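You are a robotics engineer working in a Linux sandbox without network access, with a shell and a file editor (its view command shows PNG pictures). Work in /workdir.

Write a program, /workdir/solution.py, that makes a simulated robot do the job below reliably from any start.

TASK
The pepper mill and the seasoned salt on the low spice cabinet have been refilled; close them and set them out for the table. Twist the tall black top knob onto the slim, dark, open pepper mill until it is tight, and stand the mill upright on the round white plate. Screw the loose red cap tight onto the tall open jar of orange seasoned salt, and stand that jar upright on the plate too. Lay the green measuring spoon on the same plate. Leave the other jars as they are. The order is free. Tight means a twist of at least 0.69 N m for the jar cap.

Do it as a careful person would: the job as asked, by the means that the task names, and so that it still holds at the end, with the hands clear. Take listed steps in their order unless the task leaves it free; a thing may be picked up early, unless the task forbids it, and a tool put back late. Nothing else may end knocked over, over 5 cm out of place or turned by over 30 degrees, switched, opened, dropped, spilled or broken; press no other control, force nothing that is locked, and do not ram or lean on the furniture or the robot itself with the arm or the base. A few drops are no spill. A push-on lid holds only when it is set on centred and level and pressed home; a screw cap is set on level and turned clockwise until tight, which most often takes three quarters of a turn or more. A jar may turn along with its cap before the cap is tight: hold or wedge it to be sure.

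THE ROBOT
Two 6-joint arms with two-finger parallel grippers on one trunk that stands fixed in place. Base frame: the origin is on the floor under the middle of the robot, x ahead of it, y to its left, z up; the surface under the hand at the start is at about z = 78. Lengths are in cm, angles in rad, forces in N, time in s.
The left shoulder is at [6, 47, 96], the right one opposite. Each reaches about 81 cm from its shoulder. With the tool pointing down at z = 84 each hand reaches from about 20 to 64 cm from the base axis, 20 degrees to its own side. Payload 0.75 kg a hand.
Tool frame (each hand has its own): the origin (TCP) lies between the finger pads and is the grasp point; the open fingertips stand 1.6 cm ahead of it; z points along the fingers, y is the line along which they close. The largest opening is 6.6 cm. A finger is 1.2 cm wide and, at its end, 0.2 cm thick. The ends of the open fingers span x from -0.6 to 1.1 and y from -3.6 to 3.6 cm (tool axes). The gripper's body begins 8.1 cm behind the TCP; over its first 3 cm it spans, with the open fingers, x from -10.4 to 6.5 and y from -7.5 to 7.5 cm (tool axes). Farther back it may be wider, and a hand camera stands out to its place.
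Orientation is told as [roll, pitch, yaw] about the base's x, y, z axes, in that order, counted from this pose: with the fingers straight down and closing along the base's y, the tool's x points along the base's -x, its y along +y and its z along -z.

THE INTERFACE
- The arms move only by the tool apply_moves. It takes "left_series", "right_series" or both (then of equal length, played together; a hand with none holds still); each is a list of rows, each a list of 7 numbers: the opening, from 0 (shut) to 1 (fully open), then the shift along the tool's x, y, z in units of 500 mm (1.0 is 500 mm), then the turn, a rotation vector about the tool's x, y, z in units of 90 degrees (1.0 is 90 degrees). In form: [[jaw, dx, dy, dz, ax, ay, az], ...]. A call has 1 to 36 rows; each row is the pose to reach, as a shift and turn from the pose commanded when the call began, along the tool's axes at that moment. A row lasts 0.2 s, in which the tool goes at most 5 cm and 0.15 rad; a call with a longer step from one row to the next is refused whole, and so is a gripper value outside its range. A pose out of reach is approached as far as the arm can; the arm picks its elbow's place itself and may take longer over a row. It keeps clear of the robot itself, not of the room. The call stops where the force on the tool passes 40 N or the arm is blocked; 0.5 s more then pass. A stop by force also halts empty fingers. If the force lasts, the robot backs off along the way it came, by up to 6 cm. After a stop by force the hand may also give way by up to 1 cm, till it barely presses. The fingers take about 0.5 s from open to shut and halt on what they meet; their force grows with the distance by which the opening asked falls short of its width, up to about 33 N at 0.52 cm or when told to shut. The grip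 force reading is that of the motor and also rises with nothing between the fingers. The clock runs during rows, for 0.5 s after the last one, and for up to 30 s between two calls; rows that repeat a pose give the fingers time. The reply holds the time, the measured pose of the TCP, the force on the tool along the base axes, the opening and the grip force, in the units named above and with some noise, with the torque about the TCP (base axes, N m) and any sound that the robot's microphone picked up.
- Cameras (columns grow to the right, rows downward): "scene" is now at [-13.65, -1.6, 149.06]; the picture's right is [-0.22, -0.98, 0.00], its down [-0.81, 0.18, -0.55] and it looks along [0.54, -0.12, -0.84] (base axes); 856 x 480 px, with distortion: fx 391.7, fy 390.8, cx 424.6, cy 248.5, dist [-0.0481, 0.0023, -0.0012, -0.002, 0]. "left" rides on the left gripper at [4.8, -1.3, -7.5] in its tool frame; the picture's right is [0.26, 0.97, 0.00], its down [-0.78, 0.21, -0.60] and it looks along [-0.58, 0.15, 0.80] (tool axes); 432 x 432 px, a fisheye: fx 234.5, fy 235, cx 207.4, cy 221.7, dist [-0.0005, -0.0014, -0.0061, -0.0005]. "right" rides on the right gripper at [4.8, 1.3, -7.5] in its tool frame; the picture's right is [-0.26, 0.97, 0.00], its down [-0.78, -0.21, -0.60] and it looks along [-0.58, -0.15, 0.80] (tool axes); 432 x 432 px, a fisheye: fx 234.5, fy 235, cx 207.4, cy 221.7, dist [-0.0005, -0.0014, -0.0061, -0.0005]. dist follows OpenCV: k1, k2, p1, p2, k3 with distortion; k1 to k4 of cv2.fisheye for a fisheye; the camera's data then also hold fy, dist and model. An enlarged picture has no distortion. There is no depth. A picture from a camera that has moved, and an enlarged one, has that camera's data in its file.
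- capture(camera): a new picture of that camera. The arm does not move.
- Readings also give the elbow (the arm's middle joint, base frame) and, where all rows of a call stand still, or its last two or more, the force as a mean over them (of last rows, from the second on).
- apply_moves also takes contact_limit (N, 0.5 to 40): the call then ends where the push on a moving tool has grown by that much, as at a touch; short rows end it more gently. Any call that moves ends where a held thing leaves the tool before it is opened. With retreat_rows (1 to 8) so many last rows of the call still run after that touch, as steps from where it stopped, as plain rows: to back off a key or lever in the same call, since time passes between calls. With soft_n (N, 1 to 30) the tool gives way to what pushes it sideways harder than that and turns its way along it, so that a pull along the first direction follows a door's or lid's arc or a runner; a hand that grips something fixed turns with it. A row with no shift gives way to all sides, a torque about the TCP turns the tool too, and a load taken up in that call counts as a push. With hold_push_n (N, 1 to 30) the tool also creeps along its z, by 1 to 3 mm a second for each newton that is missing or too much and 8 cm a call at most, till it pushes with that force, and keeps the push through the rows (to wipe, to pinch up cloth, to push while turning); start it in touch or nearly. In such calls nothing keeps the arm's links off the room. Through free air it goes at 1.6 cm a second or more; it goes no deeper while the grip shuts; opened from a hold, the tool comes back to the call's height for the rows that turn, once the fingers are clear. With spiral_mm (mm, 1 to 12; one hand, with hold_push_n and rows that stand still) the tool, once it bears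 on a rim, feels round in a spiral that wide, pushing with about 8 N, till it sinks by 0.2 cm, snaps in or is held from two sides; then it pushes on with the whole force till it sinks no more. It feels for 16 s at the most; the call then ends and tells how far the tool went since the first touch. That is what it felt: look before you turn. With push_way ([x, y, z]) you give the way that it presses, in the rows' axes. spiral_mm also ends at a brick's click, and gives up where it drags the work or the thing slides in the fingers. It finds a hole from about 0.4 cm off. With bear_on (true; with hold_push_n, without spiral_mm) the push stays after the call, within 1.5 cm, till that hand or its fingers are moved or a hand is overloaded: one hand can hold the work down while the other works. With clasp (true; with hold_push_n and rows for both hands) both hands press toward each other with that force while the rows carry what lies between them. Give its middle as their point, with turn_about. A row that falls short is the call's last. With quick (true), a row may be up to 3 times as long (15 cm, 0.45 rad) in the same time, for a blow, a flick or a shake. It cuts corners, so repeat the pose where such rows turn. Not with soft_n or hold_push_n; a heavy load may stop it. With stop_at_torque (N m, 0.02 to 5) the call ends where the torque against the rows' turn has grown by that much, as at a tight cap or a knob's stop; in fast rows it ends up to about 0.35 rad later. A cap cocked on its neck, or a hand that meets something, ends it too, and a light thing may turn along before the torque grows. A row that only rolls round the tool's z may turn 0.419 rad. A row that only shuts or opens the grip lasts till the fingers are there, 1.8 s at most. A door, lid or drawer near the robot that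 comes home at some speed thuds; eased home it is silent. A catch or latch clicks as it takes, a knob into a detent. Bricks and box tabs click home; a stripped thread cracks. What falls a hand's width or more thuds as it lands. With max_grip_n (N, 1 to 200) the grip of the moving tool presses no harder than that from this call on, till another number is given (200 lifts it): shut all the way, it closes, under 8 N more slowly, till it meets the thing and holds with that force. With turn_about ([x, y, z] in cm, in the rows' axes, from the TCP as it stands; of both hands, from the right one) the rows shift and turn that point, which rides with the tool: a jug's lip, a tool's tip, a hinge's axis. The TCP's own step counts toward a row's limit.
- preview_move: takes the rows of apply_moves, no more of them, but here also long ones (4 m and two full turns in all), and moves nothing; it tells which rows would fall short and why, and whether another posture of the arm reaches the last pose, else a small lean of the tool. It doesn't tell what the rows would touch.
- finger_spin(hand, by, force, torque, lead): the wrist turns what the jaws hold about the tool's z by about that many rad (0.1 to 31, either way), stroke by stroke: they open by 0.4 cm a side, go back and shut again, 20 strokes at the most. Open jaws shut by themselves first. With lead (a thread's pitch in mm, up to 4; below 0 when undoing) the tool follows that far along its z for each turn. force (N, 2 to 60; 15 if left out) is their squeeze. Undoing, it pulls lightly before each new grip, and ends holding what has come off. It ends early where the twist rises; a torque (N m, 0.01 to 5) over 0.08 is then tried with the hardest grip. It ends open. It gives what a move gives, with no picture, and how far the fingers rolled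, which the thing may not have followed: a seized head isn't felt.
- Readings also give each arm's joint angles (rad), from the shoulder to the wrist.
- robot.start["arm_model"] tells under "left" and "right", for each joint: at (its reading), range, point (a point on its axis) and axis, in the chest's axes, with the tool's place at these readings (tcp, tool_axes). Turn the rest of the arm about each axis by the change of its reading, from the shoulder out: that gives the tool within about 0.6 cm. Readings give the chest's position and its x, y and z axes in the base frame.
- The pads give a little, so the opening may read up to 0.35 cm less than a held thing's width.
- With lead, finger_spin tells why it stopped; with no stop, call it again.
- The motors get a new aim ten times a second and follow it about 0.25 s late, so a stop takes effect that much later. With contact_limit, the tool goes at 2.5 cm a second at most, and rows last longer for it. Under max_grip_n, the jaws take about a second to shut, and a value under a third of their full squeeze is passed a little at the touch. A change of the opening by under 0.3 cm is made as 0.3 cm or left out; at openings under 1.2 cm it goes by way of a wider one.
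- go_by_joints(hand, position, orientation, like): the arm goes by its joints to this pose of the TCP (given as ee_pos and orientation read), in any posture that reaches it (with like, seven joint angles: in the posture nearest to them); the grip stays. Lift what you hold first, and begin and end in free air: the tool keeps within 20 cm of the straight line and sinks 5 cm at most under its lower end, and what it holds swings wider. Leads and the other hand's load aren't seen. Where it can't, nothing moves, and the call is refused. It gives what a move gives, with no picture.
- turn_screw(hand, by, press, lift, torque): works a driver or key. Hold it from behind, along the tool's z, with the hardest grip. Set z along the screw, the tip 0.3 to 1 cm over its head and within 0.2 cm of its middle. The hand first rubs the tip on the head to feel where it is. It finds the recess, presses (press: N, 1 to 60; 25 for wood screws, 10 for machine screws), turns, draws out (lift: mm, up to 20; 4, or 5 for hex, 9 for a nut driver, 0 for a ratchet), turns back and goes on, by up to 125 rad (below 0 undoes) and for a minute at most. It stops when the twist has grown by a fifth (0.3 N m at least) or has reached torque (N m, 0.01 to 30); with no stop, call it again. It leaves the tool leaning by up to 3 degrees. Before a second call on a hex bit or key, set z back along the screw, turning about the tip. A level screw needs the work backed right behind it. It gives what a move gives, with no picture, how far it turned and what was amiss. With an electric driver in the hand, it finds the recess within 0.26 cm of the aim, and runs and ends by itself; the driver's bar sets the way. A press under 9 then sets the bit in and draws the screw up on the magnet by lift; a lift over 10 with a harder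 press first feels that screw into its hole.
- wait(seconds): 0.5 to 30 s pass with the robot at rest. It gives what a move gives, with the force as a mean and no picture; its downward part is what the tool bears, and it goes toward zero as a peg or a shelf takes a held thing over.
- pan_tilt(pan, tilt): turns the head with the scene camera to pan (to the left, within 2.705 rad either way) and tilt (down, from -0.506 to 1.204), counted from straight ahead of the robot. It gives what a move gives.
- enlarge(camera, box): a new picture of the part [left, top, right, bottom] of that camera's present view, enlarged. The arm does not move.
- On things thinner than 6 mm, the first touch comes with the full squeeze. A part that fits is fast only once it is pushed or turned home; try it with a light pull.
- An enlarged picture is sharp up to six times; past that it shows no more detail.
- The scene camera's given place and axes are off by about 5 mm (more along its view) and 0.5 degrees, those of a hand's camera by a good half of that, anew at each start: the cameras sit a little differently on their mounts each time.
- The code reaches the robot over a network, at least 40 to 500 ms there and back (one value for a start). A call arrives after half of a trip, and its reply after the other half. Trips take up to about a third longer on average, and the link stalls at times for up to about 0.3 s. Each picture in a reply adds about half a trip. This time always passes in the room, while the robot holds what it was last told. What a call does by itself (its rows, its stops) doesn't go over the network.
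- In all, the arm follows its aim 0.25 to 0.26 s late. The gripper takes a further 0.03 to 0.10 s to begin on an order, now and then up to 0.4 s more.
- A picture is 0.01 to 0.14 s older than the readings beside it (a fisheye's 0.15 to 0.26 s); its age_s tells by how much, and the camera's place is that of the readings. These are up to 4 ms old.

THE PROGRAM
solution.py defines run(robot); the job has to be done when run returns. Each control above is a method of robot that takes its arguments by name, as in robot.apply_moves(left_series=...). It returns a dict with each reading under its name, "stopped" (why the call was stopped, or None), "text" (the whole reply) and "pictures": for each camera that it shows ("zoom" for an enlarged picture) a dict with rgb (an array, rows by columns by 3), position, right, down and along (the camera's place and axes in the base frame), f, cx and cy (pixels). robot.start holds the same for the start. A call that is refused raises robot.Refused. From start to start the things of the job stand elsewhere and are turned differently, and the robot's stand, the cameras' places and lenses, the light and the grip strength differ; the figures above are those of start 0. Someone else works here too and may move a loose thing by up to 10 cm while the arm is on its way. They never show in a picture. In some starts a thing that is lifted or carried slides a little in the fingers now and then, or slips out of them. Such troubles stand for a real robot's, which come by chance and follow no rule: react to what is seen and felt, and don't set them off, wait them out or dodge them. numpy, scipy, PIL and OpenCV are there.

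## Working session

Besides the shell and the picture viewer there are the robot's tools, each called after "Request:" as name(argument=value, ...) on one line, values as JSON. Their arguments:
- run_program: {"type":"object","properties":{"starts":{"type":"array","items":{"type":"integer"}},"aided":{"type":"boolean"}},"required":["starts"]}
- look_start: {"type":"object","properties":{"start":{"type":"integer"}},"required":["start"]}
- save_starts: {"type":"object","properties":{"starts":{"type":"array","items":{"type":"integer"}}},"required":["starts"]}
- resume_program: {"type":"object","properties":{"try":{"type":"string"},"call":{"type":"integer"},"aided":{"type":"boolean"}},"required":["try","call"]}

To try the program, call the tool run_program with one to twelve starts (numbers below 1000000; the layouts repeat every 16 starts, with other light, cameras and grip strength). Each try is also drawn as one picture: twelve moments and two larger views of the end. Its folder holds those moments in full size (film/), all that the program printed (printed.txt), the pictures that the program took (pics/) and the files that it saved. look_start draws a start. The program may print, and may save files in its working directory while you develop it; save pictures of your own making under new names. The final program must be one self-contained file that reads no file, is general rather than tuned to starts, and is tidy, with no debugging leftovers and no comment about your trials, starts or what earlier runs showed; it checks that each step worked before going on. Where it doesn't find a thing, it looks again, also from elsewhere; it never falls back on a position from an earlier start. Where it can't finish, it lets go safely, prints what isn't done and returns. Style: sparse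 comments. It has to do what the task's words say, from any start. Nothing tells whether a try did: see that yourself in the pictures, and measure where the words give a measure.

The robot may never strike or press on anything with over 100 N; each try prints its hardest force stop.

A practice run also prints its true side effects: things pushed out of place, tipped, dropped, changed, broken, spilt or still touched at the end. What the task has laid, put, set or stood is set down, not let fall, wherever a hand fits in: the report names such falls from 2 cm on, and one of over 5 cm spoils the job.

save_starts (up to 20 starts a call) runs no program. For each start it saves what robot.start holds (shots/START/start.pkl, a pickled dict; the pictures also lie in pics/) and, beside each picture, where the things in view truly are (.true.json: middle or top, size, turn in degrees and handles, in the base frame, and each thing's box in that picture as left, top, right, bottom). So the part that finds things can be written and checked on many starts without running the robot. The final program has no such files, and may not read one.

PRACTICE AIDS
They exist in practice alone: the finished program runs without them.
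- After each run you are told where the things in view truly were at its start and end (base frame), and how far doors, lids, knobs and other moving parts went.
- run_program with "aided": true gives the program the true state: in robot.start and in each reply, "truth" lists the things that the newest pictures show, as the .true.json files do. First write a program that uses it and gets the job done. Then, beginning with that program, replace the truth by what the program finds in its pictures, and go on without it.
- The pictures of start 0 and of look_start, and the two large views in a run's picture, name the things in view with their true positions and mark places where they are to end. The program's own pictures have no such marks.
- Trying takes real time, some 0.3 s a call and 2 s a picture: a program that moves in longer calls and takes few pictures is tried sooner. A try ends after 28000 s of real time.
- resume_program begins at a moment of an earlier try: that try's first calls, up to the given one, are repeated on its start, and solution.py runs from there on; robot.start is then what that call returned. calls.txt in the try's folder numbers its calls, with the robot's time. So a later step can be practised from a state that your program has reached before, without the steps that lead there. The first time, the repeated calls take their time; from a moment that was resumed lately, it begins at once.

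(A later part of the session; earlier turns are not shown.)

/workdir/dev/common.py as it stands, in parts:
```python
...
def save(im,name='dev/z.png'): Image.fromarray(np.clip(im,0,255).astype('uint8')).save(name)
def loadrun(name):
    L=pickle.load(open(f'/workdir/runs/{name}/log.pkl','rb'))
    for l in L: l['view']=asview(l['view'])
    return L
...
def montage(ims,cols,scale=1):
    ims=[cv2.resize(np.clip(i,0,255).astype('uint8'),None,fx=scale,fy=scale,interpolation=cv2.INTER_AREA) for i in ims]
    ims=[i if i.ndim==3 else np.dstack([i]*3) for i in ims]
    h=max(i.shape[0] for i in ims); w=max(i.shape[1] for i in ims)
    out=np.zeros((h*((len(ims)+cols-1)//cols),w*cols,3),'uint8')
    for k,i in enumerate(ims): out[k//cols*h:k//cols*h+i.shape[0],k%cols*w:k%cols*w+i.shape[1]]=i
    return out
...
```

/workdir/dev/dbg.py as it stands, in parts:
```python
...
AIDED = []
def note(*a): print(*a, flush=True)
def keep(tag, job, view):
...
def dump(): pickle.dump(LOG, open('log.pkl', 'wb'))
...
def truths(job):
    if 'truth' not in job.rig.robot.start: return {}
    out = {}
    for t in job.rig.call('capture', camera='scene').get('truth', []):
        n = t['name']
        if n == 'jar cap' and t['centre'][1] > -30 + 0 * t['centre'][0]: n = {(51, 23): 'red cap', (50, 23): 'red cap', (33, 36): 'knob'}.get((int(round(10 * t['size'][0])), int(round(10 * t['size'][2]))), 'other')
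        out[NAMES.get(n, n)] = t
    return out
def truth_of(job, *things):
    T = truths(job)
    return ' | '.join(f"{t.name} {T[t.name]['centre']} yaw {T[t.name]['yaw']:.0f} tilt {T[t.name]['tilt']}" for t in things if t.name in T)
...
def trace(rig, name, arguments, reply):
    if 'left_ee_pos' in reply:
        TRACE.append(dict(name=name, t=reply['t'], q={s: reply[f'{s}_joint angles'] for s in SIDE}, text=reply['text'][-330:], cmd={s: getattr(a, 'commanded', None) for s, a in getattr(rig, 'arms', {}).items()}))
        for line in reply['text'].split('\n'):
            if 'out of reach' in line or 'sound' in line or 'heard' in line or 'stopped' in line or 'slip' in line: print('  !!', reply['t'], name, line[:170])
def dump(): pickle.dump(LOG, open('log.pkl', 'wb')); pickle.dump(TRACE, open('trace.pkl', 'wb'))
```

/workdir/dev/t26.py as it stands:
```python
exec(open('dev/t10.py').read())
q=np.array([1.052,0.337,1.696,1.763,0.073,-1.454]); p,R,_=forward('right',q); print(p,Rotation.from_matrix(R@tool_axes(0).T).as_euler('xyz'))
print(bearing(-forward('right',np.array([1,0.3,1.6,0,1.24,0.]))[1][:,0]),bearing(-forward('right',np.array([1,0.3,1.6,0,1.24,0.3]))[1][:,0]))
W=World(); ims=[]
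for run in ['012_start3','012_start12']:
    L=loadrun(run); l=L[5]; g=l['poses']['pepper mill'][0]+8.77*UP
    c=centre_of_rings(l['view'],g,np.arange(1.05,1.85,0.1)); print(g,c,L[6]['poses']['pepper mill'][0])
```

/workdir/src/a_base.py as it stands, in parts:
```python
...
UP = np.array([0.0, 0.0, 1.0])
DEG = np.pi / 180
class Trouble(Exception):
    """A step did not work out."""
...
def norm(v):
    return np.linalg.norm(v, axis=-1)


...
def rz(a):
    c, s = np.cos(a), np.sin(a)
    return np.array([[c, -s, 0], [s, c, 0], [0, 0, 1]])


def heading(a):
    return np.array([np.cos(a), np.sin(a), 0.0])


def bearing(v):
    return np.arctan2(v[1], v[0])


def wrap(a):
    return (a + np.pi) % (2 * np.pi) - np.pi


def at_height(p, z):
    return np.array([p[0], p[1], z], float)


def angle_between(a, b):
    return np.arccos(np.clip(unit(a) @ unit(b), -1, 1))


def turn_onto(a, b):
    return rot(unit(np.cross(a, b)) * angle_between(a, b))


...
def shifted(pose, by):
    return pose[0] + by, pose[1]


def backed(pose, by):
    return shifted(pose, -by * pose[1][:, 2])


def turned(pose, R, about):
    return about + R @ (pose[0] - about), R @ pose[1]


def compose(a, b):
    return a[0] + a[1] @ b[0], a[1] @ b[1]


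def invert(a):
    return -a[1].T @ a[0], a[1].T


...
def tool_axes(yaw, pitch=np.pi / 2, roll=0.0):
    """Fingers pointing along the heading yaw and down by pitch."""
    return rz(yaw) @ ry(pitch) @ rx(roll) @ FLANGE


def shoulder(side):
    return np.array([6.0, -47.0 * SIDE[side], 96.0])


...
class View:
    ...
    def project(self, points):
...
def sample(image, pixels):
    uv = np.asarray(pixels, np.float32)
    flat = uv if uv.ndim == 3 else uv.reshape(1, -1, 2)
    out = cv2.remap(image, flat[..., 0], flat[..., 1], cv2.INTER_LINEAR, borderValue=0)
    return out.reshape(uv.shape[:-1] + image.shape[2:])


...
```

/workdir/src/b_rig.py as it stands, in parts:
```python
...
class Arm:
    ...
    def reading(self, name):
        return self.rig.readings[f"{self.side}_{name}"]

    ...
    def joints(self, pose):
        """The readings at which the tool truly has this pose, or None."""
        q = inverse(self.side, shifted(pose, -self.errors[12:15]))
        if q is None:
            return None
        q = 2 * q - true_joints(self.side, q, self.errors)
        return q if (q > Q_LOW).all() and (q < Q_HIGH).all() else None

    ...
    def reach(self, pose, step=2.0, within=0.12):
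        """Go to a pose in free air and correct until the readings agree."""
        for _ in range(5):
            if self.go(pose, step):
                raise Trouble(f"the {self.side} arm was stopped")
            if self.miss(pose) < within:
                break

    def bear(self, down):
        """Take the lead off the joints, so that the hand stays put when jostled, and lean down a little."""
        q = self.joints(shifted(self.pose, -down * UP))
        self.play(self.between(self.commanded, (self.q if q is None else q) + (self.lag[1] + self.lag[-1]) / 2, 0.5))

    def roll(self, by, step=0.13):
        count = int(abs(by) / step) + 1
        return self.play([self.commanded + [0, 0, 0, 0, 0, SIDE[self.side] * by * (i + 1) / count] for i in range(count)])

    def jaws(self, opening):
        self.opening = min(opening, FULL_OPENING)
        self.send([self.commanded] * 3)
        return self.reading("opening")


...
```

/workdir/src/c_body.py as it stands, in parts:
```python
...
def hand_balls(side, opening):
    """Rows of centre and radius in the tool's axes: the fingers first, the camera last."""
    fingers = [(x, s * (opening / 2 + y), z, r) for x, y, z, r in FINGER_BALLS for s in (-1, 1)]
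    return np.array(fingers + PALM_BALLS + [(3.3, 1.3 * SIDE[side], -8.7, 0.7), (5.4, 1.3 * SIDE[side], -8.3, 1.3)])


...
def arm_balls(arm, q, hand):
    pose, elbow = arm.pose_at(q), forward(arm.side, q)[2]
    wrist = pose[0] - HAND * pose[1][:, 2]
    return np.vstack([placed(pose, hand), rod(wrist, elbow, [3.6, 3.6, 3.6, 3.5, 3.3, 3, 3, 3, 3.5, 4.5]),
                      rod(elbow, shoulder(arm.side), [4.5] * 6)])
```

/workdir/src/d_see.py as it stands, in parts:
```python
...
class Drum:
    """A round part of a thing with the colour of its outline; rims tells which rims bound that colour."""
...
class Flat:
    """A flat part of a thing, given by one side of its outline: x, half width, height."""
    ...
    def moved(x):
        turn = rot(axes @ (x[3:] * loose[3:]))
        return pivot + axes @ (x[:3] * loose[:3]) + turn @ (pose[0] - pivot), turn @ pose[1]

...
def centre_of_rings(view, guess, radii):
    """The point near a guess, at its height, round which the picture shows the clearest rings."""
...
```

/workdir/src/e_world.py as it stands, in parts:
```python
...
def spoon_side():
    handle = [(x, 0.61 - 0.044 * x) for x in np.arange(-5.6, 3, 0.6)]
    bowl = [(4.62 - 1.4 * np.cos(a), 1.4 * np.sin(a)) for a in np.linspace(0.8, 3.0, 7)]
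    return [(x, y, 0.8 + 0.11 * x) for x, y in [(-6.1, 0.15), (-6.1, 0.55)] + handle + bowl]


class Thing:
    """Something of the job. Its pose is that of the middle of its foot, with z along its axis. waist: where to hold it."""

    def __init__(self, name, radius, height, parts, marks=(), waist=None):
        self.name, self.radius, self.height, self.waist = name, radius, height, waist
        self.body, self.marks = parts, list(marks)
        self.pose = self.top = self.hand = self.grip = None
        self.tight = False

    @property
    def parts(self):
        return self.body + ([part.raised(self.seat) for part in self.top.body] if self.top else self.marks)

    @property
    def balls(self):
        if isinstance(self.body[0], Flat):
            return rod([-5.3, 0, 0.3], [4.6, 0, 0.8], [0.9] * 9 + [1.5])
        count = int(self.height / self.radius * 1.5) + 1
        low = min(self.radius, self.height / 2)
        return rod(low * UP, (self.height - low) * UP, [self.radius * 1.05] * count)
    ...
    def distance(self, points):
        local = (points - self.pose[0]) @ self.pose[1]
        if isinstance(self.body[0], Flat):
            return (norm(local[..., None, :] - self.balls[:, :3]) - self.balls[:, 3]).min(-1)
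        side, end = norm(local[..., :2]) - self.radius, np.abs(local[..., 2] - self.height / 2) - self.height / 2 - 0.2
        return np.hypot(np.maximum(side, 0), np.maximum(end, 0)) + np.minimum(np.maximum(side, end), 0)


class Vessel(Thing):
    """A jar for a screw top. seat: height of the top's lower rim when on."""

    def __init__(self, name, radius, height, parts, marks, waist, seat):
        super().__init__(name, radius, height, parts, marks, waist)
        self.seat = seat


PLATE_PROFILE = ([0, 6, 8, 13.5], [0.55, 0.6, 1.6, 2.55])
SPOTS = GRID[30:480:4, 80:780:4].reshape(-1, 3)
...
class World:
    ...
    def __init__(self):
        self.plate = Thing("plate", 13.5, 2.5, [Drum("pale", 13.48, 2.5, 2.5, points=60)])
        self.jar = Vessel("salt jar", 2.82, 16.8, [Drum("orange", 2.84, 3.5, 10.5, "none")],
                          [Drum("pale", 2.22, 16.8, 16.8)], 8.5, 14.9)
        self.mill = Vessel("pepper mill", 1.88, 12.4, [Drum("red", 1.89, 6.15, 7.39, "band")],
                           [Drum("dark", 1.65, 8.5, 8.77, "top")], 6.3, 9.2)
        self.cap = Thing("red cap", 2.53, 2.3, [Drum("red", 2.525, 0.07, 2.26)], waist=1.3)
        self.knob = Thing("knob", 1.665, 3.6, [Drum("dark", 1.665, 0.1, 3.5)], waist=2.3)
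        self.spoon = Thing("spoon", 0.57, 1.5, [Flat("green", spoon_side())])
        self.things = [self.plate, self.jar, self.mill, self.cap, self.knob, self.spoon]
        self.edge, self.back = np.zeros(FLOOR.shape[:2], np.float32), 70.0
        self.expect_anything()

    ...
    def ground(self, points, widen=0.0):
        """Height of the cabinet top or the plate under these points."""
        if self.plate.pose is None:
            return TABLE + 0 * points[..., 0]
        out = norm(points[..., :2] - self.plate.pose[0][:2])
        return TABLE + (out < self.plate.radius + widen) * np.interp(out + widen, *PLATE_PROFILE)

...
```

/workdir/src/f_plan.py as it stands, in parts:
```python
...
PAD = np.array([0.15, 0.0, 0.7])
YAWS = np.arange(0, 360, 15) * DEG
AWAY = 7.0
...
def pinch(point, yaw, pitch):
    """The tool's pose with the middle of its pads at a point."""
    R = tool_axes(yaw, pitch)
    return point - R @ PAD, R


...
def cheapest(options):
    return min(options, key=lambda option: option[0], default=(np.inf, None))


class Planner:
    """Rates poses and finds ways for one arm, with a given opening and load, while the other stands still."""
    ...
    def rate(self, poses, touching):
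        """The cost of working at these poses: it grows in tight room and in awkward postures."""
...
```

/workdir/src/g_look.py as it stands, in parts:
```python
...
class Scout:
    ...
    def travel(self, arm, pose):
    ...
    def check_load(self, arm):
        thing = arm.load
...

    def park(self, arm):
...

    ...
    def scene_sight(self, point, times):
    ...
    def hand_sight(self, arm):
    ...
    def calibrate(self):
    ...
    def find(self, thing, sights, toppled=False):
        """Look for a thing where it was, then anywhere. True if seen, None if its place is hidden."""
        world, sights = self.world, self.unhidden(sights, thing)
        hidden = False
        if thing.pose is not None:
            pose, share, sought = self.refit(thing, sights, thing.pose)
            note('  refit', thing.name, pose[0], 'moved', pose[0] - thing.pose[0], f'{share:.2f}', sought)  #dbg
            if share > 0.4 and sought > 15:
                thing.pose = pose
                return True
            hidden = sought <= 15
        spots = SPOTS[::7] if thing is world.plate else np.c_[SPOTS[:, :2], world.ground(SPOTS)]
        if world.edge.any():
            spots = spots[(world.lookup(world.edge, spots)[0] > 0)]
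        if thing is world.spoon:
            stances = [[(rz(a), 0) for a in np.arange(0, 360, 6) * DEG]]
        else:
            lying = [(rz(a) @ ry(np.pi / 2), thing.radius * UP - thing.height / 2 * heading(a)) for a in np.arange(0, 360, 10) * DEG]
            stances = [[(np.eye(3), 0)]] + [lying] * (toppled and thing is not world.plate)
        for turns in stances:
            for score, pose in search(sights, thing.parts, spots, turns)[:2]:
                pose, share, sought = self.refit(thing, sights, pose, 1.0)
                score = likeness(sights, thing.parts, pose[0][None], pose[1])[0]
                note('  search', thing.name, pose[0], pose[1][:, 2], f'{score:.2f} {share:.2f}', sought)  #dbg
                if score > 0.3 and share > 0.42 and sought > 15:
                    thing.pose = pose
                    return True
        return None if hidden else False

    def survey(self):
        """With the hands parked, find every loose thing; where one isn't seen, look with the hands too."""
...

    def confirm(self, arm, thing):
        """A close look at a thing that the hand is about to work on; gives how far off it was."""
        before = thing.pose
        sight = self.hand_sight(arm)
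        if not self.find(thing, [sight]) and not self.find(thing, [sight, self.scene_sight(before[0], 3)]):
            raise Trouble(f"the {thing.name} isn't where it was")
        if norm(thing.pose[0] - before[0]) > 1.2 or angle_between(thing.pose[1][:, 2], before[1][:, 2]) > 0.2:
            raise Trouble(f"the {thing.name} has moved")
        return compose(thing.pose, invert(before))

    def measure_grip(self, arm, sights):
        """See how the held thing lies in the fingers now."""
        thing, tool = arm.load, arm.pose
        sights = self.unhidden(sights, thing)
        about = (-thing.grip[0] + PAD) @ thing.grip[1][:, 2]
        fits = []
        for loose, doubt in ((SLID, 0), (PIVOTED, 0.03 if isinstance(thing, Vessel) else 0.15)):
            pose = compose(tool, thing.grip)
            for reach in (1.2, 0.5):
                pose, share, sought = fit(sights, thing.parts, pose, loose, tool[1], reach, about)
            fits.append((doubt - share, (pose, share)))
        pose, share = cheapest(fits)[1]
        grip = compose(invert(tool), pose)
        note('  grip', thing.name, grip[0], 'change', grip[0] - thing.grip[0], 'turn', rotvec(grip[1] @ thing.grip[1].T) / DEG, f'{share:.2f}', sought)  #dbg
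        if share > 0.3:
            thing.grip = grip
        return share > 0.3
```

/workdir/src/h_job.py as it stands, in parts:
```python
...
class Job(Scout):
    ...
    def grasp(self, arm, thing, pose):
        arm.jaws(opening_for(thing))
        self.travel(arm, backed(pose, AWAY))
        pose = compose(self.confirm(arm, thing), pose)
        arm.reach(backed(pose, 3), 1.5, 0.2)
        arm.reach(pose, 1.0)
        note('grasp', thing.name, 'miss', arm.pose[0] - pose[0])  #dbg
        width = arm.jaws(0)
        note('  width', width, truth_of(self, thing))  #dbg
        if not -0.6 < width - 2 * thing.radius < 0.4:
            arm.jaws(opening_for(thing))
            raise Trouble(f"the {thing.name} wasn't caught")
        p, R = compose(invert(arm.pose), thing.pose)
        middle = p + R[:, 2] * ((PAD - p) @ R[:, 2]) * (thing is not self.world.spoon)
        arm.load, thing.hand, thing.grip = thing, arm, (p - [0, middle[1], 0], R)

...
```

```bash
cd /workdir && sed -i 's/flat = uv if uv.ndim == 3 else uv.reshape(1, -1, 2)/flat = uv.reshape(-1, uv.shape[-2] if uv.ndim > 1 else 1, 2)/' src/a_base.py && python3 dev/t26.py
cat > src/h_hands.py <<'E'


# ------------------------------------------------------- picking and placing

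LIFT = 2.5


def opening_for(thing):
    return min(2 * thing.radius + 2.0, FULL_OPENING)


def approach(pose):
    return [pose, backed(pose, AWAY / 2), backed(pose, AWAY)]


def outward(arm, point, within):
    """The headings that lead about away from an arm's shoulder at a point."""
    return YAWS[np.abs(wrap(YAWS - bearing(point - shoulder(arm.side)))) < within]


class Mover(Scout):

    def best_pinch(self, arm, thing, poses):
        planner = Planner(self.world, arm, opening_for(thing))
        return cheapest((planner.rate(approach(pose), thing), pose) for pose in poses)

    def picks(self, thing):
        """For each hand and each slant of it to the thing, the cheapest pose to take the thing."""
        found = []
        for arm in self.arms:
            for pitch in np.array(thing.pitches) * DEG:
                if thing is self.world.spoon:
                    point, yaws = np.array([0.8, 0, 0.3 + 0.9 * np.sin(pitch) + 0.8 * np.cos(pitch)]), (0, np.pi)
                else:
                    point, yaws = thing.carry * UP, YAWS
                poses = [compose(thing.pose, pinch(point, yaw, pitch)) for yaw in yaws]
                cost, pose = self.best_pinch(arm, thing, [pose for pose in poses if abs(pose[1][2, 1]) < 0.15])
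                if cost < np.inf:
                    found.append((cost, arm, pose))
        return found

    def best_place(self, arm, thing, grip, places):
        """The cheapest of the places (cost, pose) for a thing held so; a round thing may be turned any way."""
        world, options = self.world, []
        empty = Planner(world, arm, opening_for(thing))
        loaded = Planner(world, arm, 2 * thing.radius, thing, grip)
        for cost, place in sorted(places, key=lambda one: one[0]):
            if cost >= cheapest(options)[0]:
                break
            tool = compose(place, invert(grip))
            turns = [0.0]
            if thing is not world.spoon:
                turns = outward(arm, place[0], np.pi if tool[1][2, 2] < -0.9 else 1.1) - bearing(tool[1][:, 2] - tool[1][:, 0])
            for turn in turns:
                pose = turned(tool, rz(turn), place[0])
                extra = empty.rate(approach(pose), thing)
                if extra < np.inf:
                    options.append((cost + extra + loaded.rate([shifted(pose, LIFT * UP)], thing), compose(pose, grip)))
        return cheapest(options)

    def plan_move(self, thing, places, picks=None):
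        options = []
        for cost, arm, pick in self.picks(thing) if picks is None else picks:
            extra, place = self.best_place(arm, thing, compose(invert(pick), thing.pose), places)
            options.append((cost + extra, (arm, pick, place)))
        return cheapest(options)

    def grasp(self, arm, thing, pose):
        arm.jaws(opening_for(thing))
        self.travel(arm, backed(pose, AWAY))
        pose = compose(self.confirm(arm, thing), pose)
        arm.reach(backed(pose, 3.5), 1.5, 0.2)
        arm.reach(pose, 1.0)
        width = arm.jaws(0)
        note('grasp', thing.name, arm.side, 'pitch', round(np.arcsin(-pose[1][2, 2]) / DEG), 'miss', arm.pose[0] - pose[0], 'width', width, truth_of(self, thing))  #dbg
        if not -0.55 < width - 2 * thing.radius < 0.3:
            raise Trouble(f"the {thing.name} wasn't caught")
        p, R = compose(invert(arm.pose), thing.pose)
        middle = p + R[:, 2] * ((PAD - p) @ R[:, 2]) * (thing is not self.world.spoon)
        arm.load, thing.hand, thing.grip = thing, arm, (p - [0, middle[1], 0], R)

    def lift(self, arm):
        arm.go(shifted(arm.pose, LIFT * UP), 1.0, settle=0)
        self.check_load(arm)

    def release(self, arm, pose):
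        """Let go of the load, which rests at this pose, and back away."""
        thing = arm.load
        arm.load, thing.hand, thing.pose = None, None, pose
        arm.jaws(opening_for(thing))
        arm.go(backed(arm.pose, AWAY), 1.0)

    def put_down(self, arm, place):
        thing = arm.load
        self.travel(arm, shifted(compose(place, invert(thing.grip)), LIFT * UP))
        sights = [self.hand_sight(arm), self.scene_sight(place[0] + 4 * UP, 2.5)]
        self.measure_grip(arm, sights)
        self.check_others(sights, place[0])
        tool = compose(place, invert(thing.grip))
        arm.reach(shifted(tool, 0.8 * UP), 0.8, 0.15)
        arm.go(shifted(tool, -0.3 * UP), 0.3)
        note('put', thing.name, place[0], 'miss', arm.pose[0] - tool[0], truth_of(self, thing))  #dbg
        self.check_load(arm)
        self.release(arm, place)
        note('  ->', truth_of(self, thing))  #dbg

    def move(self, thing, arm, pick, place):
        self.grasp(arm, thing, pick)
        self.lift(arm)
        self.put_down(arm, place)
E
cat > src/i_screw.py <<'E'


# ---------------------------------------------------- closing the two vessels

FEELS = [(0, 0)] * 2 + [(r * np.cos(a), r * np.sin(a)) for r, turn in ((0.14, 0), (0.26, 45)) for a in (np.arange(4) * 90 + turn) * DEG]
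STROKE = 20 * DEG


def over_top(point, yaw):
    """The tool pointing down, with its axis and its pads at a point."""
    return point + PAD[2] * UP, tool_axes(yaw)


class Screwer(Mover):

    def plan_capping(self, top, vessel):
        options = []
        for arm in self.arms:
            pick_cost, pick = self.best_pinch(arm, top, [compose(top.pose, over_top(top.waist * UP, yaw)) for yaw in YAWS])
            if pick_cost == np.inf:
                continue
            empty = Planner(self.world, arm, opening_for(top))
            loaded = Planner(self.world, arm, 2 * top.radius, top, compose(invert(pick), top.pose))
            for yaw in YAWS:
                on = over_top(vessel.pose[0] + (vessel.seat + top.waist) * UP, yaw)
                over = shifted(on, (vessel.height - vessel.seat + 1.5) * UP)
                aside = shifted(over, 1.5 * UP - on[1] @ (hand_balls(arm.side, 0)[-1, :3] * [0.9, 1, 0]))
                cost = empty.rate([on, over, backed(on, AWAY)], vessel)
                if cost < np.inf:
                    options.append((pick_cost + cost + loaded.rate([over, aside], vessel), (arm, pick, aside)))
        return cheapest(options)

    def find_mouth(self, arm, vessel):
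        """With the hand's camera right above a vessel: where its rim is, and how the top lies in the fingers."""
        sight = self.hand_sight(arm)
        self.measure_grip(arm, [sight])
        self.check_load(arm)
        if vessel is self.world.mill:
            self.confirm(vessel, [self.scene_sight(vessel.pose[0] + 6 * UP, 4)])
            mouth = centre_of_rings(sight.view, vessel.pose[0] + 8.77 * UP, np.arange(1.05, 1.85, 0.1))
            note('  rings', mouth - vessel.pose[0])  #dbg
            vessel.pose = at_height(mouth, vessel.pose[0][2]), vessel.pose[1]
        else:
            self.confirm(vessel, [sight])
        return vessel.pose[0] + vessel.height * UP

    def put_on(self, top, vessel, arm, pick, aside):
        self.grasp(arm, top, pick)
        self.lift(arm)
        self.travel(arm, aside)
        depth = vessel.height - vessel.seat
        for feel in FEELS:
            rim = self.find_mouth(arm, vessel) + [*feel, 0]
            R = aside[1] @ top.grip[1]
            level = compose((rim, turn_onto(R[:, 2], UP) @ R), invert(top.grip))
            arm.reach(shifted(level, 1.5 * UP), 1.0, 0.1)
            arm.reach(shifted(level, 0.35 * UP), 0.5, 0.05)
            note('   over', arm.pose[0] - level[0], truth_of(self, top, vessel))  #dbg
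            for sink in (0.6, 1.2, depth - 0.1):
                arm.go(shifted(level, -sink * UP), 0.25)
                sunk = level[0][2] - arm.pose[0][2]
                note('   ', f'{sink:.1f}', arm.pose[0] - level[0], truth_of(self, top, vessel))  #dbg
                if sunk < sink - 0.4:
                    break
            self.check_load(arm)
            if sunk > depth - 0.8:
                vessel.top = top
                return self.release(arm, top.pose)
            arm.go(shifted(arm.pose, (sunk + 1.5) * UP), 0.5)
            arm.reach(aside, 1.5, 0.3)
        raise Trouble(f"the {top.name} wouldn't go onto the {vessel.name}")

    def plan_tightening(self, vessel):
        top, foot, options = vessel.top, vessel.pose[0], []
        point = foot + (vessel.seat + top.waist) * UP
        for twister, pitch in [(arm, pitch * DEG) for arm in self.arms for pitch in (10, 20)]:
            holder = twister.partner
            yaws = bearing(foot - shoulder(twister.side)) + np.arange(150, -151, -15) * DEG
            if twister.joints(backed(over_top(point, yaws[10]), AWAY)) is None:
                continue
            cost, hold = self.best_pinch(holder, vessel, [pinch(foot + vessel.waist * UP, yaw, pitch) for yaw in outward(holder, foot, 1.1)])
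            if cost == np.inf:
                continue
            other = arm_balls(holder, holder.joints(hold), hand_balls(holder.side, 2 * vessel.radius))
            twisting = Planner(self.world, twister, opening_for(top), other=other)
            costs = np.array([twisting.rate(approach(over_top(point, yaw)), vessel) for yaw in yaws])
            runs, count = ndimage.label(costs < costs.min() + 3)
            for run in (np.flatnonzero(runs == k + 1) for k in range(count)):
                if len(run) > 4:
                    options.append((cost + costs[run].mean() / 2 + 8 / len(run), (twister, hold, yaws[run[0]], yaws[run[-1]])))
        return cheapest(options)

    def find_top(self, twister, vessel):
        """The point on the top's axis where the pads belong."""
        top = vessel.top
        seated = compose(vessel.pose, (vessel.seat * UP, np.eye(3)))
        pose, share, sought = fit([self.hand_sight(twister)], top.parts, seated, np.array([0.5, 0.5, 0.15, 1e-4, 1e-4, 1e-4]))
        note('  top', pose[0] - seated[0], f'{share:.2f}', sought)  #dbg
        return (pose if share > 0.3 else seated)[0] + top.waist * UP

    def tighten(self, vessel, twister, hold, first, last):
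        top, holder = vessel.top, twister.partner
        self.grasp(holder, vessel, hold)
        holder.bear(0.8)
        twister.jaws(opening_for(top))
        self.travel(twister, backed(over_top(vessel.pose[0] + (vessel.seat + top.waist) * UP, first), AWAY))
        start = over_top(self.find_top(twister, vessel), first)
        twister.reach(backed(start, 3), 1.5, 0.15)
        twister.reach(start, 0.8)
        count, twists = int((first - last) / STROKE), []
        while len(twists) < 45 and sum(t > 0.4 for t in twists) < 8:
            width = twister.jaws(0)
            twister.bear(0.8)
            note('stroke', width, twister.reading('grasp_force'), holder.reading('grasp_force'), truth_of(self, top, vessel))  #dbg
            for done in range(1, count + 1):
                twister.roll(STROKE, 0.09)
                twists.append(twister.reading("ft_torque")[2])
                note(f'  {len(twists) * 20}', twister.pose[0] - start[0], 'Tz', twists[-1], holder.reading('ft_torque')[2], compose(holder.pose, vessel.grip)[0] - vessel.pose[0], brief(self, top, vessel))  #dbg
                if sum(t > 0.4 for t in twists) >= 8:
                    break
            twister.bear(0)
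            twister.jaws(opening_for(top))
            twister.roll(-done * STROKE)
        vessel.tight = True
        twister.go(backed(twister.pose, AWAY), 1.2)
        self.park(twister)
        self.release(holder, vessel.pose)
        note('  ->', truth_of(self, top, vessel))  #dbg
E
rm src/h_job.py
python3 - <<'E'
s=open('src/g_look.py').read()
a=s.index("    def confirm(self"); b=s.index("    def measure_grip")
s=s[:a]+'''    def confirm(self, thing, sights):
        """A close look at a thing that a hand is about to work on; gives the motion from where it was thought to be."""
        before = thing.pose
        if not self.find(thing, sights) and not self.find(thing, sights + [self.scene_sight(before[0], 3)]):
            raise Trouble(f"the {thing.name} isn't where it was")
        if norm(thing.pose[0] - before[0]) > 1.2 or angle_between(thing.pose[1][:, 2], before[1][:, 2]) > 0.2:
            raise Trouble(f"the {thing.name} has moved")
        return compose(thing.pose, invert(before))

    def check_others(self, sights, near):
        """Make sure that what is in sight near a point still stands where it did."""
        for thing in self.world.loose:
            if thing.pose is not None and thing.distance(near) < 20:
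                before = thing.pose
                if self.find(thing, sights) is False or norm(thing.pose[0] - before[0]) > 1.2:
                    raise Trouble(f"the {thing.name} has moved")

'''+s[b:]
s=s.replace("            note('  refit', thing.name, pose[0], 'moved', pose[0] - thing.pose[0], f'{share:.2f}', sought)  #dbg","            if share < 0.5 or norm(pose[0] - thing.pose[0]) > 0.25: note('  refit', thing.name, pose[0], 'moved', pose[0] - thing.pose[0], f'{share:.2f}', sought)  #dbg")
open('src/g_look.py','w').write(s)
s=open('src/h_hands.py').read()
s=s.replace("self.confirm(arm, thing)","self.confirm(thing, [self.hand_sight(arm)])")
open('src/h_hands.py','w').write(s)
s=open('src/e_world.py').read()
a=s.index("class Thing:"); b=s.index("    @property\n    def parts")
s=s[:a]+'''class Thing:
    """Something of the job. Its pose is that of the middle of its foot, with z along its axis.
    It is held at the height waist to be screwed, and at the height carry, with one of the pitches, to be moved."""

    def __init__(self, name, radius, height, parts, marks=(), waist=0.0, carry=0.0, pitches=(90, 60, 45), seat=0.0):
        self.name, self.radius, self.height = name, radius, height
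        self.body, self.marks = parts, list(marks)
        self.waist, self.carry, self.pitches, self.seat = waist, carry, pitches, seat
        self.pose = self.top = self.hand = self.grip = None
        self.tight = False

'''+s[b:]
a=s.index("class Vessel"); b=s.index("PLATE_PROFILE =")
s=s[:a]+s[b:]
a=s.index("        self.jar = "); b=s.index("        self.things = ")
s=s[:a]+'''        self.jar = Thing("salt jar", 2.82, 16.8, [Drum("orange", 2.84, 3.5, 10.5, "none")], [Drum("pale", 2.22, 16.8, 16.8)],
                         waist=8.5, carry=10.8, pitches=(15, 30, 45, 60), seat=14.9)
        self.mill = Thing("pepper mill", 1.88, 12.4, [Drum("red", 1.89, 6.15, 7.39, "band")], [Drum("dark", 1.65, 8.5, 8.77, "top")],
                          waist=6.3, carry=6.6, pitches=(15, 30, 45, 60), seat=9.2)
        self.cap = Thing("red cap", 2.53, 2.3, [Drum("red", 2.525, 0.07, 2.26)], waist=1.3, carry=1.5)
        self.knob = Thing("knob", 1.665, 3.6, [Drum("dark", 1.665, 0.1, 3.5)], waist=2.3, carry=2.0)
        self.spoon = Thing("spoon", 0.57, 1.5, [Flat("green", spoon_side())], pitches=(90, 75, 62, 52, 42))
'''+s[b:]
open('src/e_world.py','w').write(s)
s=open('src/g_look.py').read()
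s=s.replace("0.03 if isinstance(thing, Vessel) else 0.15","0.03 if thing.seat else 0.15")
open('src/g_look.py','w').write(s)
s=open('src/f_plan.py').read(); print('Vessel' in s)
E
grep -n Vessel src/*.py
cat >> dev/dbg.py <<'E'
def brief(job, top, vessel):
    T = truths(job); a, b = T.get(top.name, {}), T.get(vessel.name, {})
    return f"top {a.get('yaw')} z {a.get('centre', [0,0,0])[2]} ves {b.get('yaw')} tilt {b.get('tilt')}"
E
cat > dev/e8.py <<'E'
def run(robot):
    try: main(robot)
    finally: dump(); note('\n' + '.' * 2000)
def main(robot):
    job = Screwer(robot); W = job.world
    job.calibrate(); job.survey()
    for r in (3, 5, 6.5, 8):
        c = W.plate.pose[0]; spot = c + heading(np.pi + 0.6) * r; spot[2] = W.ground(spot, 1.6)
        cost, plan = job.plan_move(W.knob, [(0, (spot, np.eye(3)))]); note('r', r, cost)
        if r == 3: home = W.knob.pose
        if plan and plan[2]: job.move(W.knob, *plan); job.survey()
    job.move(W.knob, *job.plan_move(W.knob, [(0, home)])[1]); job.survey()
    for top, vessel in ((W.cap, W.jar), (W.knob, W.mill)):
        job.put_on(top, vessel, *job.plan_capping(top, vessel)[1]); job.survey()
    for vessel in (W.jar, W.mill):
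        job.tighten(vessel, *job.plan_tightening(vessel)[1]); job.survey()
E
./build.sh dev/e8.py
```

```text
[ 34.68   6.12 100.33] [ 0.61 -1.01  0.44]
1.0 0.699999641939336
[ 30.23 -11.36  86.77] [ 30.32 -11.28  86.77] [ 30.26 -11.28  78.  ]
[ 28.69 -10.35  86.77] [ 28.69 -10.29  86.77] [ 29.   -10.18  78.  ]
False
```

Request:
run_program(starts=[12,3], aided=true)

```text
start 12: the program crashed; ended at 296 s after 173 calls; force stops 0; side effects: none; picture: runs/014_start12/film.png
truly, at the start (base frame, cm): peppercorns jar middle [28.7, -10.8, 84.2], turned 31.0 degrees; dinner plate middle [51.0, -5.0, 79.2], turned -90.0 degrees; seasoned salt jar middle [36.1, 14.1, 86.4], turned -64.0 degrees; teaspoon measure middle [25.2, -21.9, 78.3], turned 22.0 degrees; jar cap middle [45.0, -27.0, 93.5], turned -72.0 degrees; spray cap middle [27.0, -39.0, 97.0], turned -75.0 degrees; jar cap middle [28.0, 12.0, 79.1], turned -90.0 degrees; jar cap middle [43.0, -41.8, 97.0], turned -72.0 degrees; jar cap middle [53.0, -30.4, 94.5], turned -72.0 degrees; jar cap middle [27.0, -3.0, 79.8], turned -90.0 degrees; meat tenderizer jar middle [45.0, -27.0, 86.1], turned -72.0 degrees; jar cap middle [63.7, -18.8, 110.3], turned -57.0 degrees; ranch mix box middle [62.1, -23.4, 103.3], turned -90.0 degrees; cooking spray can middle [27.0, -39.0, 88.0], turned -75.0 degrees; garlic powder jar middle [63.7, -18.8, 105.6], turned -57.0 degrees; chili powder jar middle [63.6, -16.5, 120.8], turned -70.0 degrees
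truly, at the end (base frame, cm): peppercorns jar middle [28.7, -10.8, 84.2], turned 31.0 degrees; dinner plate middle [50.7, -5.3, 79.2], turned -90.0 degrees; seasoned salt jar middle [36.1, 14.1, 86.4], turned -64.0 degrees; teaspoon measure middle [25.2, -21.9, 78.3], turned 22.0 degrees; spray cap middle [27.0, -39.0, 97.0], turned -75.0 degrees; jar cap middle [30.0, -43.9, 89.5], turned -72.0 degrees; cooking spray can middle [27.0, -39.0, 88.0], turned -75.0 degrees; jar cap middle [43.0, -41.8, 97.0], turned -72.0 degrees; jar cap middle [45.0, -27.0, 93.5], turned -72.0 degrees; popcorn salt jar middle [30.0, -43.9, 84.1], turned -72.0 degrees; steak seasoning jar middle [43.0, -41.8, 87.9], turned -72.0 degrees; jar cap middle [53.0, -30.4, 94.5], turned -72.0 degrees; meat tenderizer jar middle [45.0, -27.0, 86.1], turned -72.0 degrees; jar cap middle [53.0, -45.9, 96.5], turned -72.0 degrees; jar cap middle [28.0, 12.0, 79.1], turned -90.0 degrees; minced onion jar middle [53.0, -30.4, 86.6], turned -72.0 degrees
truly, parts that move: wide spice cabinet drawer slides from 0 (shut) to 300 (open) mm: 0 at the start, 0 to 0 on the way, 0 at the end
...................................................................................................................................................................................................................................................................................................................................................................................................................................................................................................................................................................................................................................................................................................................................................................................................................................................................................................................................................................................................................................................................................................................................................................................................................................................................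......................................................................................................................................................................................................................................................................................................................................................................................................................................................................................................................................................................................................................................................................................................................................
Traceback (most recent call last):
  File "solution.py", line 1489, in run
    try: main(robot)
         ~~~~^^^^^^^
  File "solution.py", line 1499, in main
    job.move(W.knob, *job.plan_move(W.knob, [(0, home)])[1]); job.survey()
    ~~~~~~~~^^^^^^^^^^^^^^^^^^^^^^^^^^^^^^^^^^^^^^^^^^^^^^^^
TypeError: Value after * must be an iterable, not NoneType

start 3: the program crashed; ended at 285 s after 165 calls; force stops 0; side effects: none; picture: runs/014_start3/film.png
truly, at the start (base frame, cm): peppercorns jar middle [30.9, -11.2, 84.2], turned 136.0 degrees; dinner plate middle [51.0, -5.0, 79.2], turned -90.0 degrees; seasoned salt jar middle [39.5, 16.6, 86.4], turned 4.0 degrees; teaspoon measure middle [30.2, -29.3, 78.4], turned 177.0 degrees; jar cap middle [28.0, 12.0, 79.1], turned -90.0 degrees; jar cap middle [45.0, -27.0, 93.5], turned -72.0 degrees; jar cap middle [27.0, -3.0, 79.8], turned -90.0 degrees; spray cap middle [27.0, -39.0, 97.0], turned -75.0 degrees; celery salt jar middle [63.7, 0.0, 106.0], turned -45.0 degrees; jar cap middle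 [63.7, 0.0, 111.1], turned -45.0 degrees; meat tenderizer jar middle [45.0, -27.0, 86.1], turned -72.0 degrees; onion salt jar middle [63.7, 5.1, 120.5], turned -52.0 degrees; jar cap middle [53.0, -30.4, 94.5], turned -72.0 degrees; bay leaves jar middle [63.7, -5.6, 106.0], turned -48.0 degrees; jar cap middle [63.7, -5.6, 111.0], turned -48.0 degrees; garlic pepper jar middle [63.4, -0.4, 121.4], turned -58.0 degrees
truly, at the end (base frame, cm): peppercorns jar middle [30.9, -11.2, 84.2], turned 136.0 degrees; dinner plate middle [50.7, -5.1, 79.2], turned -90.0 degrees; seasoned salt jar middle [39.5, 16.6, 86.4], turned 4.0 degrees; teaspoon measure middle [30.2, -29.3, 78.4], turned 177.0 degrees; spray cap middle [27.0, -39.0, 97.0], turned -75.0 degrees; jar cap middle [30.0, -43.9, 89.5], turned -72.0 degrees; cooking spray can middle [27.0, -39.0, 88.0], turned -75.0 degrees; jar cap middle [43.0, -41.8, 97.0], turned -72.0 degrees; jar cap middle [45.0, -27.0, 93.5], turned -72.0 degrees; popcorn salt jar middle [30.0, -43.9, 84.1], turned -72.0 degrees; steak seasoning jar middle [43.0, -41.8, 87.9], turned -72.0 degrees; jar cap middle [53.0, -30.4, 94.5], turned -72.0 degrees; meat tenderizer jar middle [45.0, -27.0, 86.1], turned -72.0 degrees; jar cap middle [53.0, -45.9, 96.5], turned -72.0 degrees; jar cap middle [28.0, 12.0, 79.1], turned -90.0 degrees; minced onion jar middle [53.0, -30.4, 86.6], turned -72.0 degrees
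.........................................................................................................................................................................................................................................................................................................................................................................................................................................................................................................................................................................................................................................................................................................................................................................................................................................................................................................................................................................................................................................................................................................................................................................................................................................................................................................................................................................................................................................................................................................................................................................................................................................................................................................................................................................................................................................................................................................................................................................................................
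Traceback (most recent call last):
  File "solution.py", line 1489, in run
    try: main(robot)
         ~~~~^^^^^^^
  File "solution.py", line 1499, in main
    job.move(W.knob, *job.plan_move(W.knob, [(0, home)])[1]); job.survey()
    ~~~~~~~~^^^^^^^^^^^^^^^^^^^^^^^^^^^^^^^^^^^^^^^^^^^^^^^^
TypeError: Value after * must be an iterable, not NoneType
```

```bash
cd /workdir && for s in 12 3; do sed -n '8,200p' runs/014_start$s/printed.txt | cut -c1-200 | grep -v '^\.\.\.\|File\|~~~' | head -42; done
python3 - <<'E'
s=open('dev/dbg.py').read()
s=s.replace("def note(*a): print(*a, flush=True)","NOTES = open('notes.txt', 'w')\ndef note(*a): print(*a, file=NOTES, flush=True)")
s=s.replace("print('  !!'","note('  !!'")
open('dev/dbg.py','w').write(s)
E
```

```text
r 3 2.9775760560249993
grasp knob right pitch 60 miss [-0.18 -0.16 -0.13] width 3.18 knob [26.7, -3.2, 79.9] yaw -91 tilt 0
  grip knob [1.09 0.13 2.11] change [ 0.    0.11 -0.2 ] turn [-0. -0.  0.] 0.68 27
put knob [48.45 -6.   78.59] miss [0.16 0.05 0.18] knob [48.6, -6.7, 80.4] yaw -1 tilt 1
  -> knob [48.6, -6.7, 80.4] yaw -1 tilt 0
r 5 0.02259169521582336
grasp knob right pitch 60 miss [0.11 0.01 0.05] width 3.18 knob [48.6, -6.7, 80.4] yaw -1 tilt 0
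  grip knob [1.08 0.03 2.31] change [-0.18  0.02 -0.12] turn [-0. -0.  0.] 0.76 25
put knob [46.77 -7.15 78.9 ] miss [ 0.09 -0.   -0.22] knob [46.8, -7.8, 80.4] yaw -2 tilt 1
  -> knob [46.8, -7.8, 80.4] yaw -2 tilt 0
  refit knob [46.53 -7.08 78.87] moved [-0.24  0.07 -0.03] 0.88 36
r 6.5 0.019050137705822198
grasp knob right pitch 60 miss [ 0.27 -0.12 -0.01] width 3.14 knob [47.0, -7.8, 80.5] yaw -2 tilt 0
  grip knob [1.13 0.14 2.49] change [-0.1   0.14  0.12] turn [-0. -0.  0.] 0.76 40
put knob [45.53 -8.   79.62] miss [ 0.03 -0.02 -0.27] knob [45.7, -8.7, 81.2] yaw -7 tilt 0
  -> knob [45.7, -8.7, 80.4] yaw -7 tilt 0
  refit knob [44.85 -7.93 79.53] moved [-0.67  0.07 -0.09] 0.88 36
r 8 0.08362435446251879
  refit knob [45.23 -8.39 79.19] moved [ 0.38 -0.46 -0.34] 0.83 36
grasp knob right pitch 60 miss [-0.01  0.08  0.04] width 3.13 knob [45.4, -8.4, 80.5] yaw -7 tilt 1
  grip knob [0.84 0.19 3.19] change [-0.39  0.2   0.76] turn [ 0. -0. -0.] 0.82 40
  refit plate [50.62 -4.59 78.  ] moved [-0.28 -0.27 -0.  ] 0.75 78
put knob [44.29 -8.85 79.88] miss [ 0.16 -0.    0.04] knob [44.5, -9.6, 81.7] yaw -28 tilt 0
  -> knob [46.9, -7.6, 80.3] yaw -49 tilt 90
  refit knob [44.04 -8.7  79.85] moved [-0.25  0.15 -0.02] 0.12 36
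  search knob [46.6  -6.66 78.57] [0.   0.01 1.  ] 0.23 0.27 36
  refit knob [44.04 -8.7  79.85] moved [-0.25  0.15 -0.02] 0.12 36
  search knob [46.6  -6.66 78.57] [0.   0.01 1.  ] 0.23 0.27 36
  search knob [48.18 -5.7  80.29] [-0.75 -0.66  0.01] 0.69 0.88 36

Traceback (most recent call last):
TypeError: Value after * must be an iterable, not NoneType
r 3 3.514873464958716
grasp knob left pitch 45 miss [-0.1  -0.06 -0.16] width 3.17 knob [26.9, -3.0, 79.8] yaw -90 tilt 0
  grip knob [1.46 0.05 1.96] change [-0.08  0.05  0.06] turn [ 0.  0. -0.] 0.60 40
put knob [47.87 -7.06 78.59] miss [ 0.12 -0.04 -0.05] knob [48.4, -6.6, 80.4] yaw 12 tilt 1
  -> knob [48.3, -6.5, 80.4] yaw 11 tilt 0
  refit knob [47.71 -6.87 78.54] moved [-0.16  0.19 -0.05] 0.88 36
r 5 0.4007667688709342
grasp knob right pitch 60 miss [ 0.13  0.07 -0.01] width 3.15 knob [48.4, -6.5, 80.4] yaw 11 tilt 0
  grip knob [ 1.31 -0.05  2.27] change [ 0.04 -0.03 -0.08] turn [-0. -0.  0.] 0.73 43
put knob [46.17 -8.13 78.9 ] miss [ 0.   -0.09 -0.33] knob [46.8, -7.9, 80.5] yaw 32 tilt 2
  -> knob [46.9, -7.9, 80.4] yaw 32 tilt 0
r 6.5 0.6289150332658706
grasp knob right pitch 60 miss [-0.14  0.08 -0.23] width 3.19 knob [46.7, -7.8, 80.4] yaw 32 tilt 0
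  grip knob [ 1.   -0.05  2.37] change [-0.06 -0.05  0.15] turn [-0. -0.  0.] 0.83 49
put knob [44.93 -8.98 79.62] miss [-0.06 -0.07 -0.35] knob [45.5, -8.7, 81.1] yaw 23 tilt 0
  -> knob [45.8, -8.5, 80.4] yaw 23 tilt 0
  refit knob [44.31 -8.73 79.53] moved [-0.62  0.25 -0.09] 0.88 36
r 8 0.9922175385628416
  refit knob [44.89 -8.86 79.29] moved [ 0.58 -0.13 -0.24] 0.46 36
grasp knob right pitch 89 miss [-0.07  0.04  0.05] width 3.15 knob [45.7, -8.5, 80.4] yaw 23 tilt 0
  grip knob [-0.15  0.03  3.49] change [-0.25  0.03  0.74] turn [ 0. -0.  0.] 0.71 49
  refit plate [50.05 -5.51 78.  ] moved [-0.19 -0.17 -0.  ] 0.68 76
put knob [43.64 -9.85 79.88] miss [-0.08  0.03 -0.01] knob [44.2, -9.6, 81.8] yaw 40 tilt 1
  -> knob [46.4, -7.5, 80.3] yaw -48 tilt 90
  refit knob [42.99 -9.59 79.82] moved [-0.65  0.27 -0.05] 0.15 36
  search knob [45.97 -8.36 78.6 ] [0. 0. 1.] 0.34 0.37 36
  refit knob [42.99 -9.59 79.82] moved [-0.65  0.27 -0.05] 0.15 36
  search knob [45.97 -8.36 78.6 ] [0. 0. 1.] 0.34 0.37 36
  search knob [44.4  -8.97 80.27] [ 0.75  0.67 -0.  ] 0.67 0.88 36

Traceback (most recent call last):
TypeError: Value after * must be an iterable, not NoneType
```

```bash
cd /workdir && cat > dev/t27.py <<'E'
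exec(open('dev/t10.py').read())
L=loadrun('014_start12'); ims=[]
for i,l in enumerate(L[:12]):
    c=l['poses']['plate']
    if c is None or i not in (2,3,4,5): continue
    v=l['view']; g=np.stack(np.meshgrid(np.linspace(-15,15,600),np.linspace(-15,15,600),[0.6]),-1)[:,:,0]+c[0]
    im=sample(v.rgb,v.project(g)).astype(float); m=np.median(im[200:400,200:400]); im=(im-m)*5+150
    im=np.clip(im,0,255).astype('uint8').copy()
    for r in (8,9,10): 
        for a in np.arange(0,360,15)*DEG: cv2.circle(im,(int(300+20*r*np.cos(a)),int(300+20*r*np.sin(a))),1,(255,0,0),-1)
    ims.append(im); print(i,l['tag'],v.p-c[0])
save(montage(ims,4,0.65))
E
python3 dev/t27.py
```

```text
2 right [-9.01 -6.61  9.82]
3 scene [-63.48   4.65  69.91]
4 scene [-63.47   4.68  69.91]
5 right [-11.2   -9.22  13.69]
```

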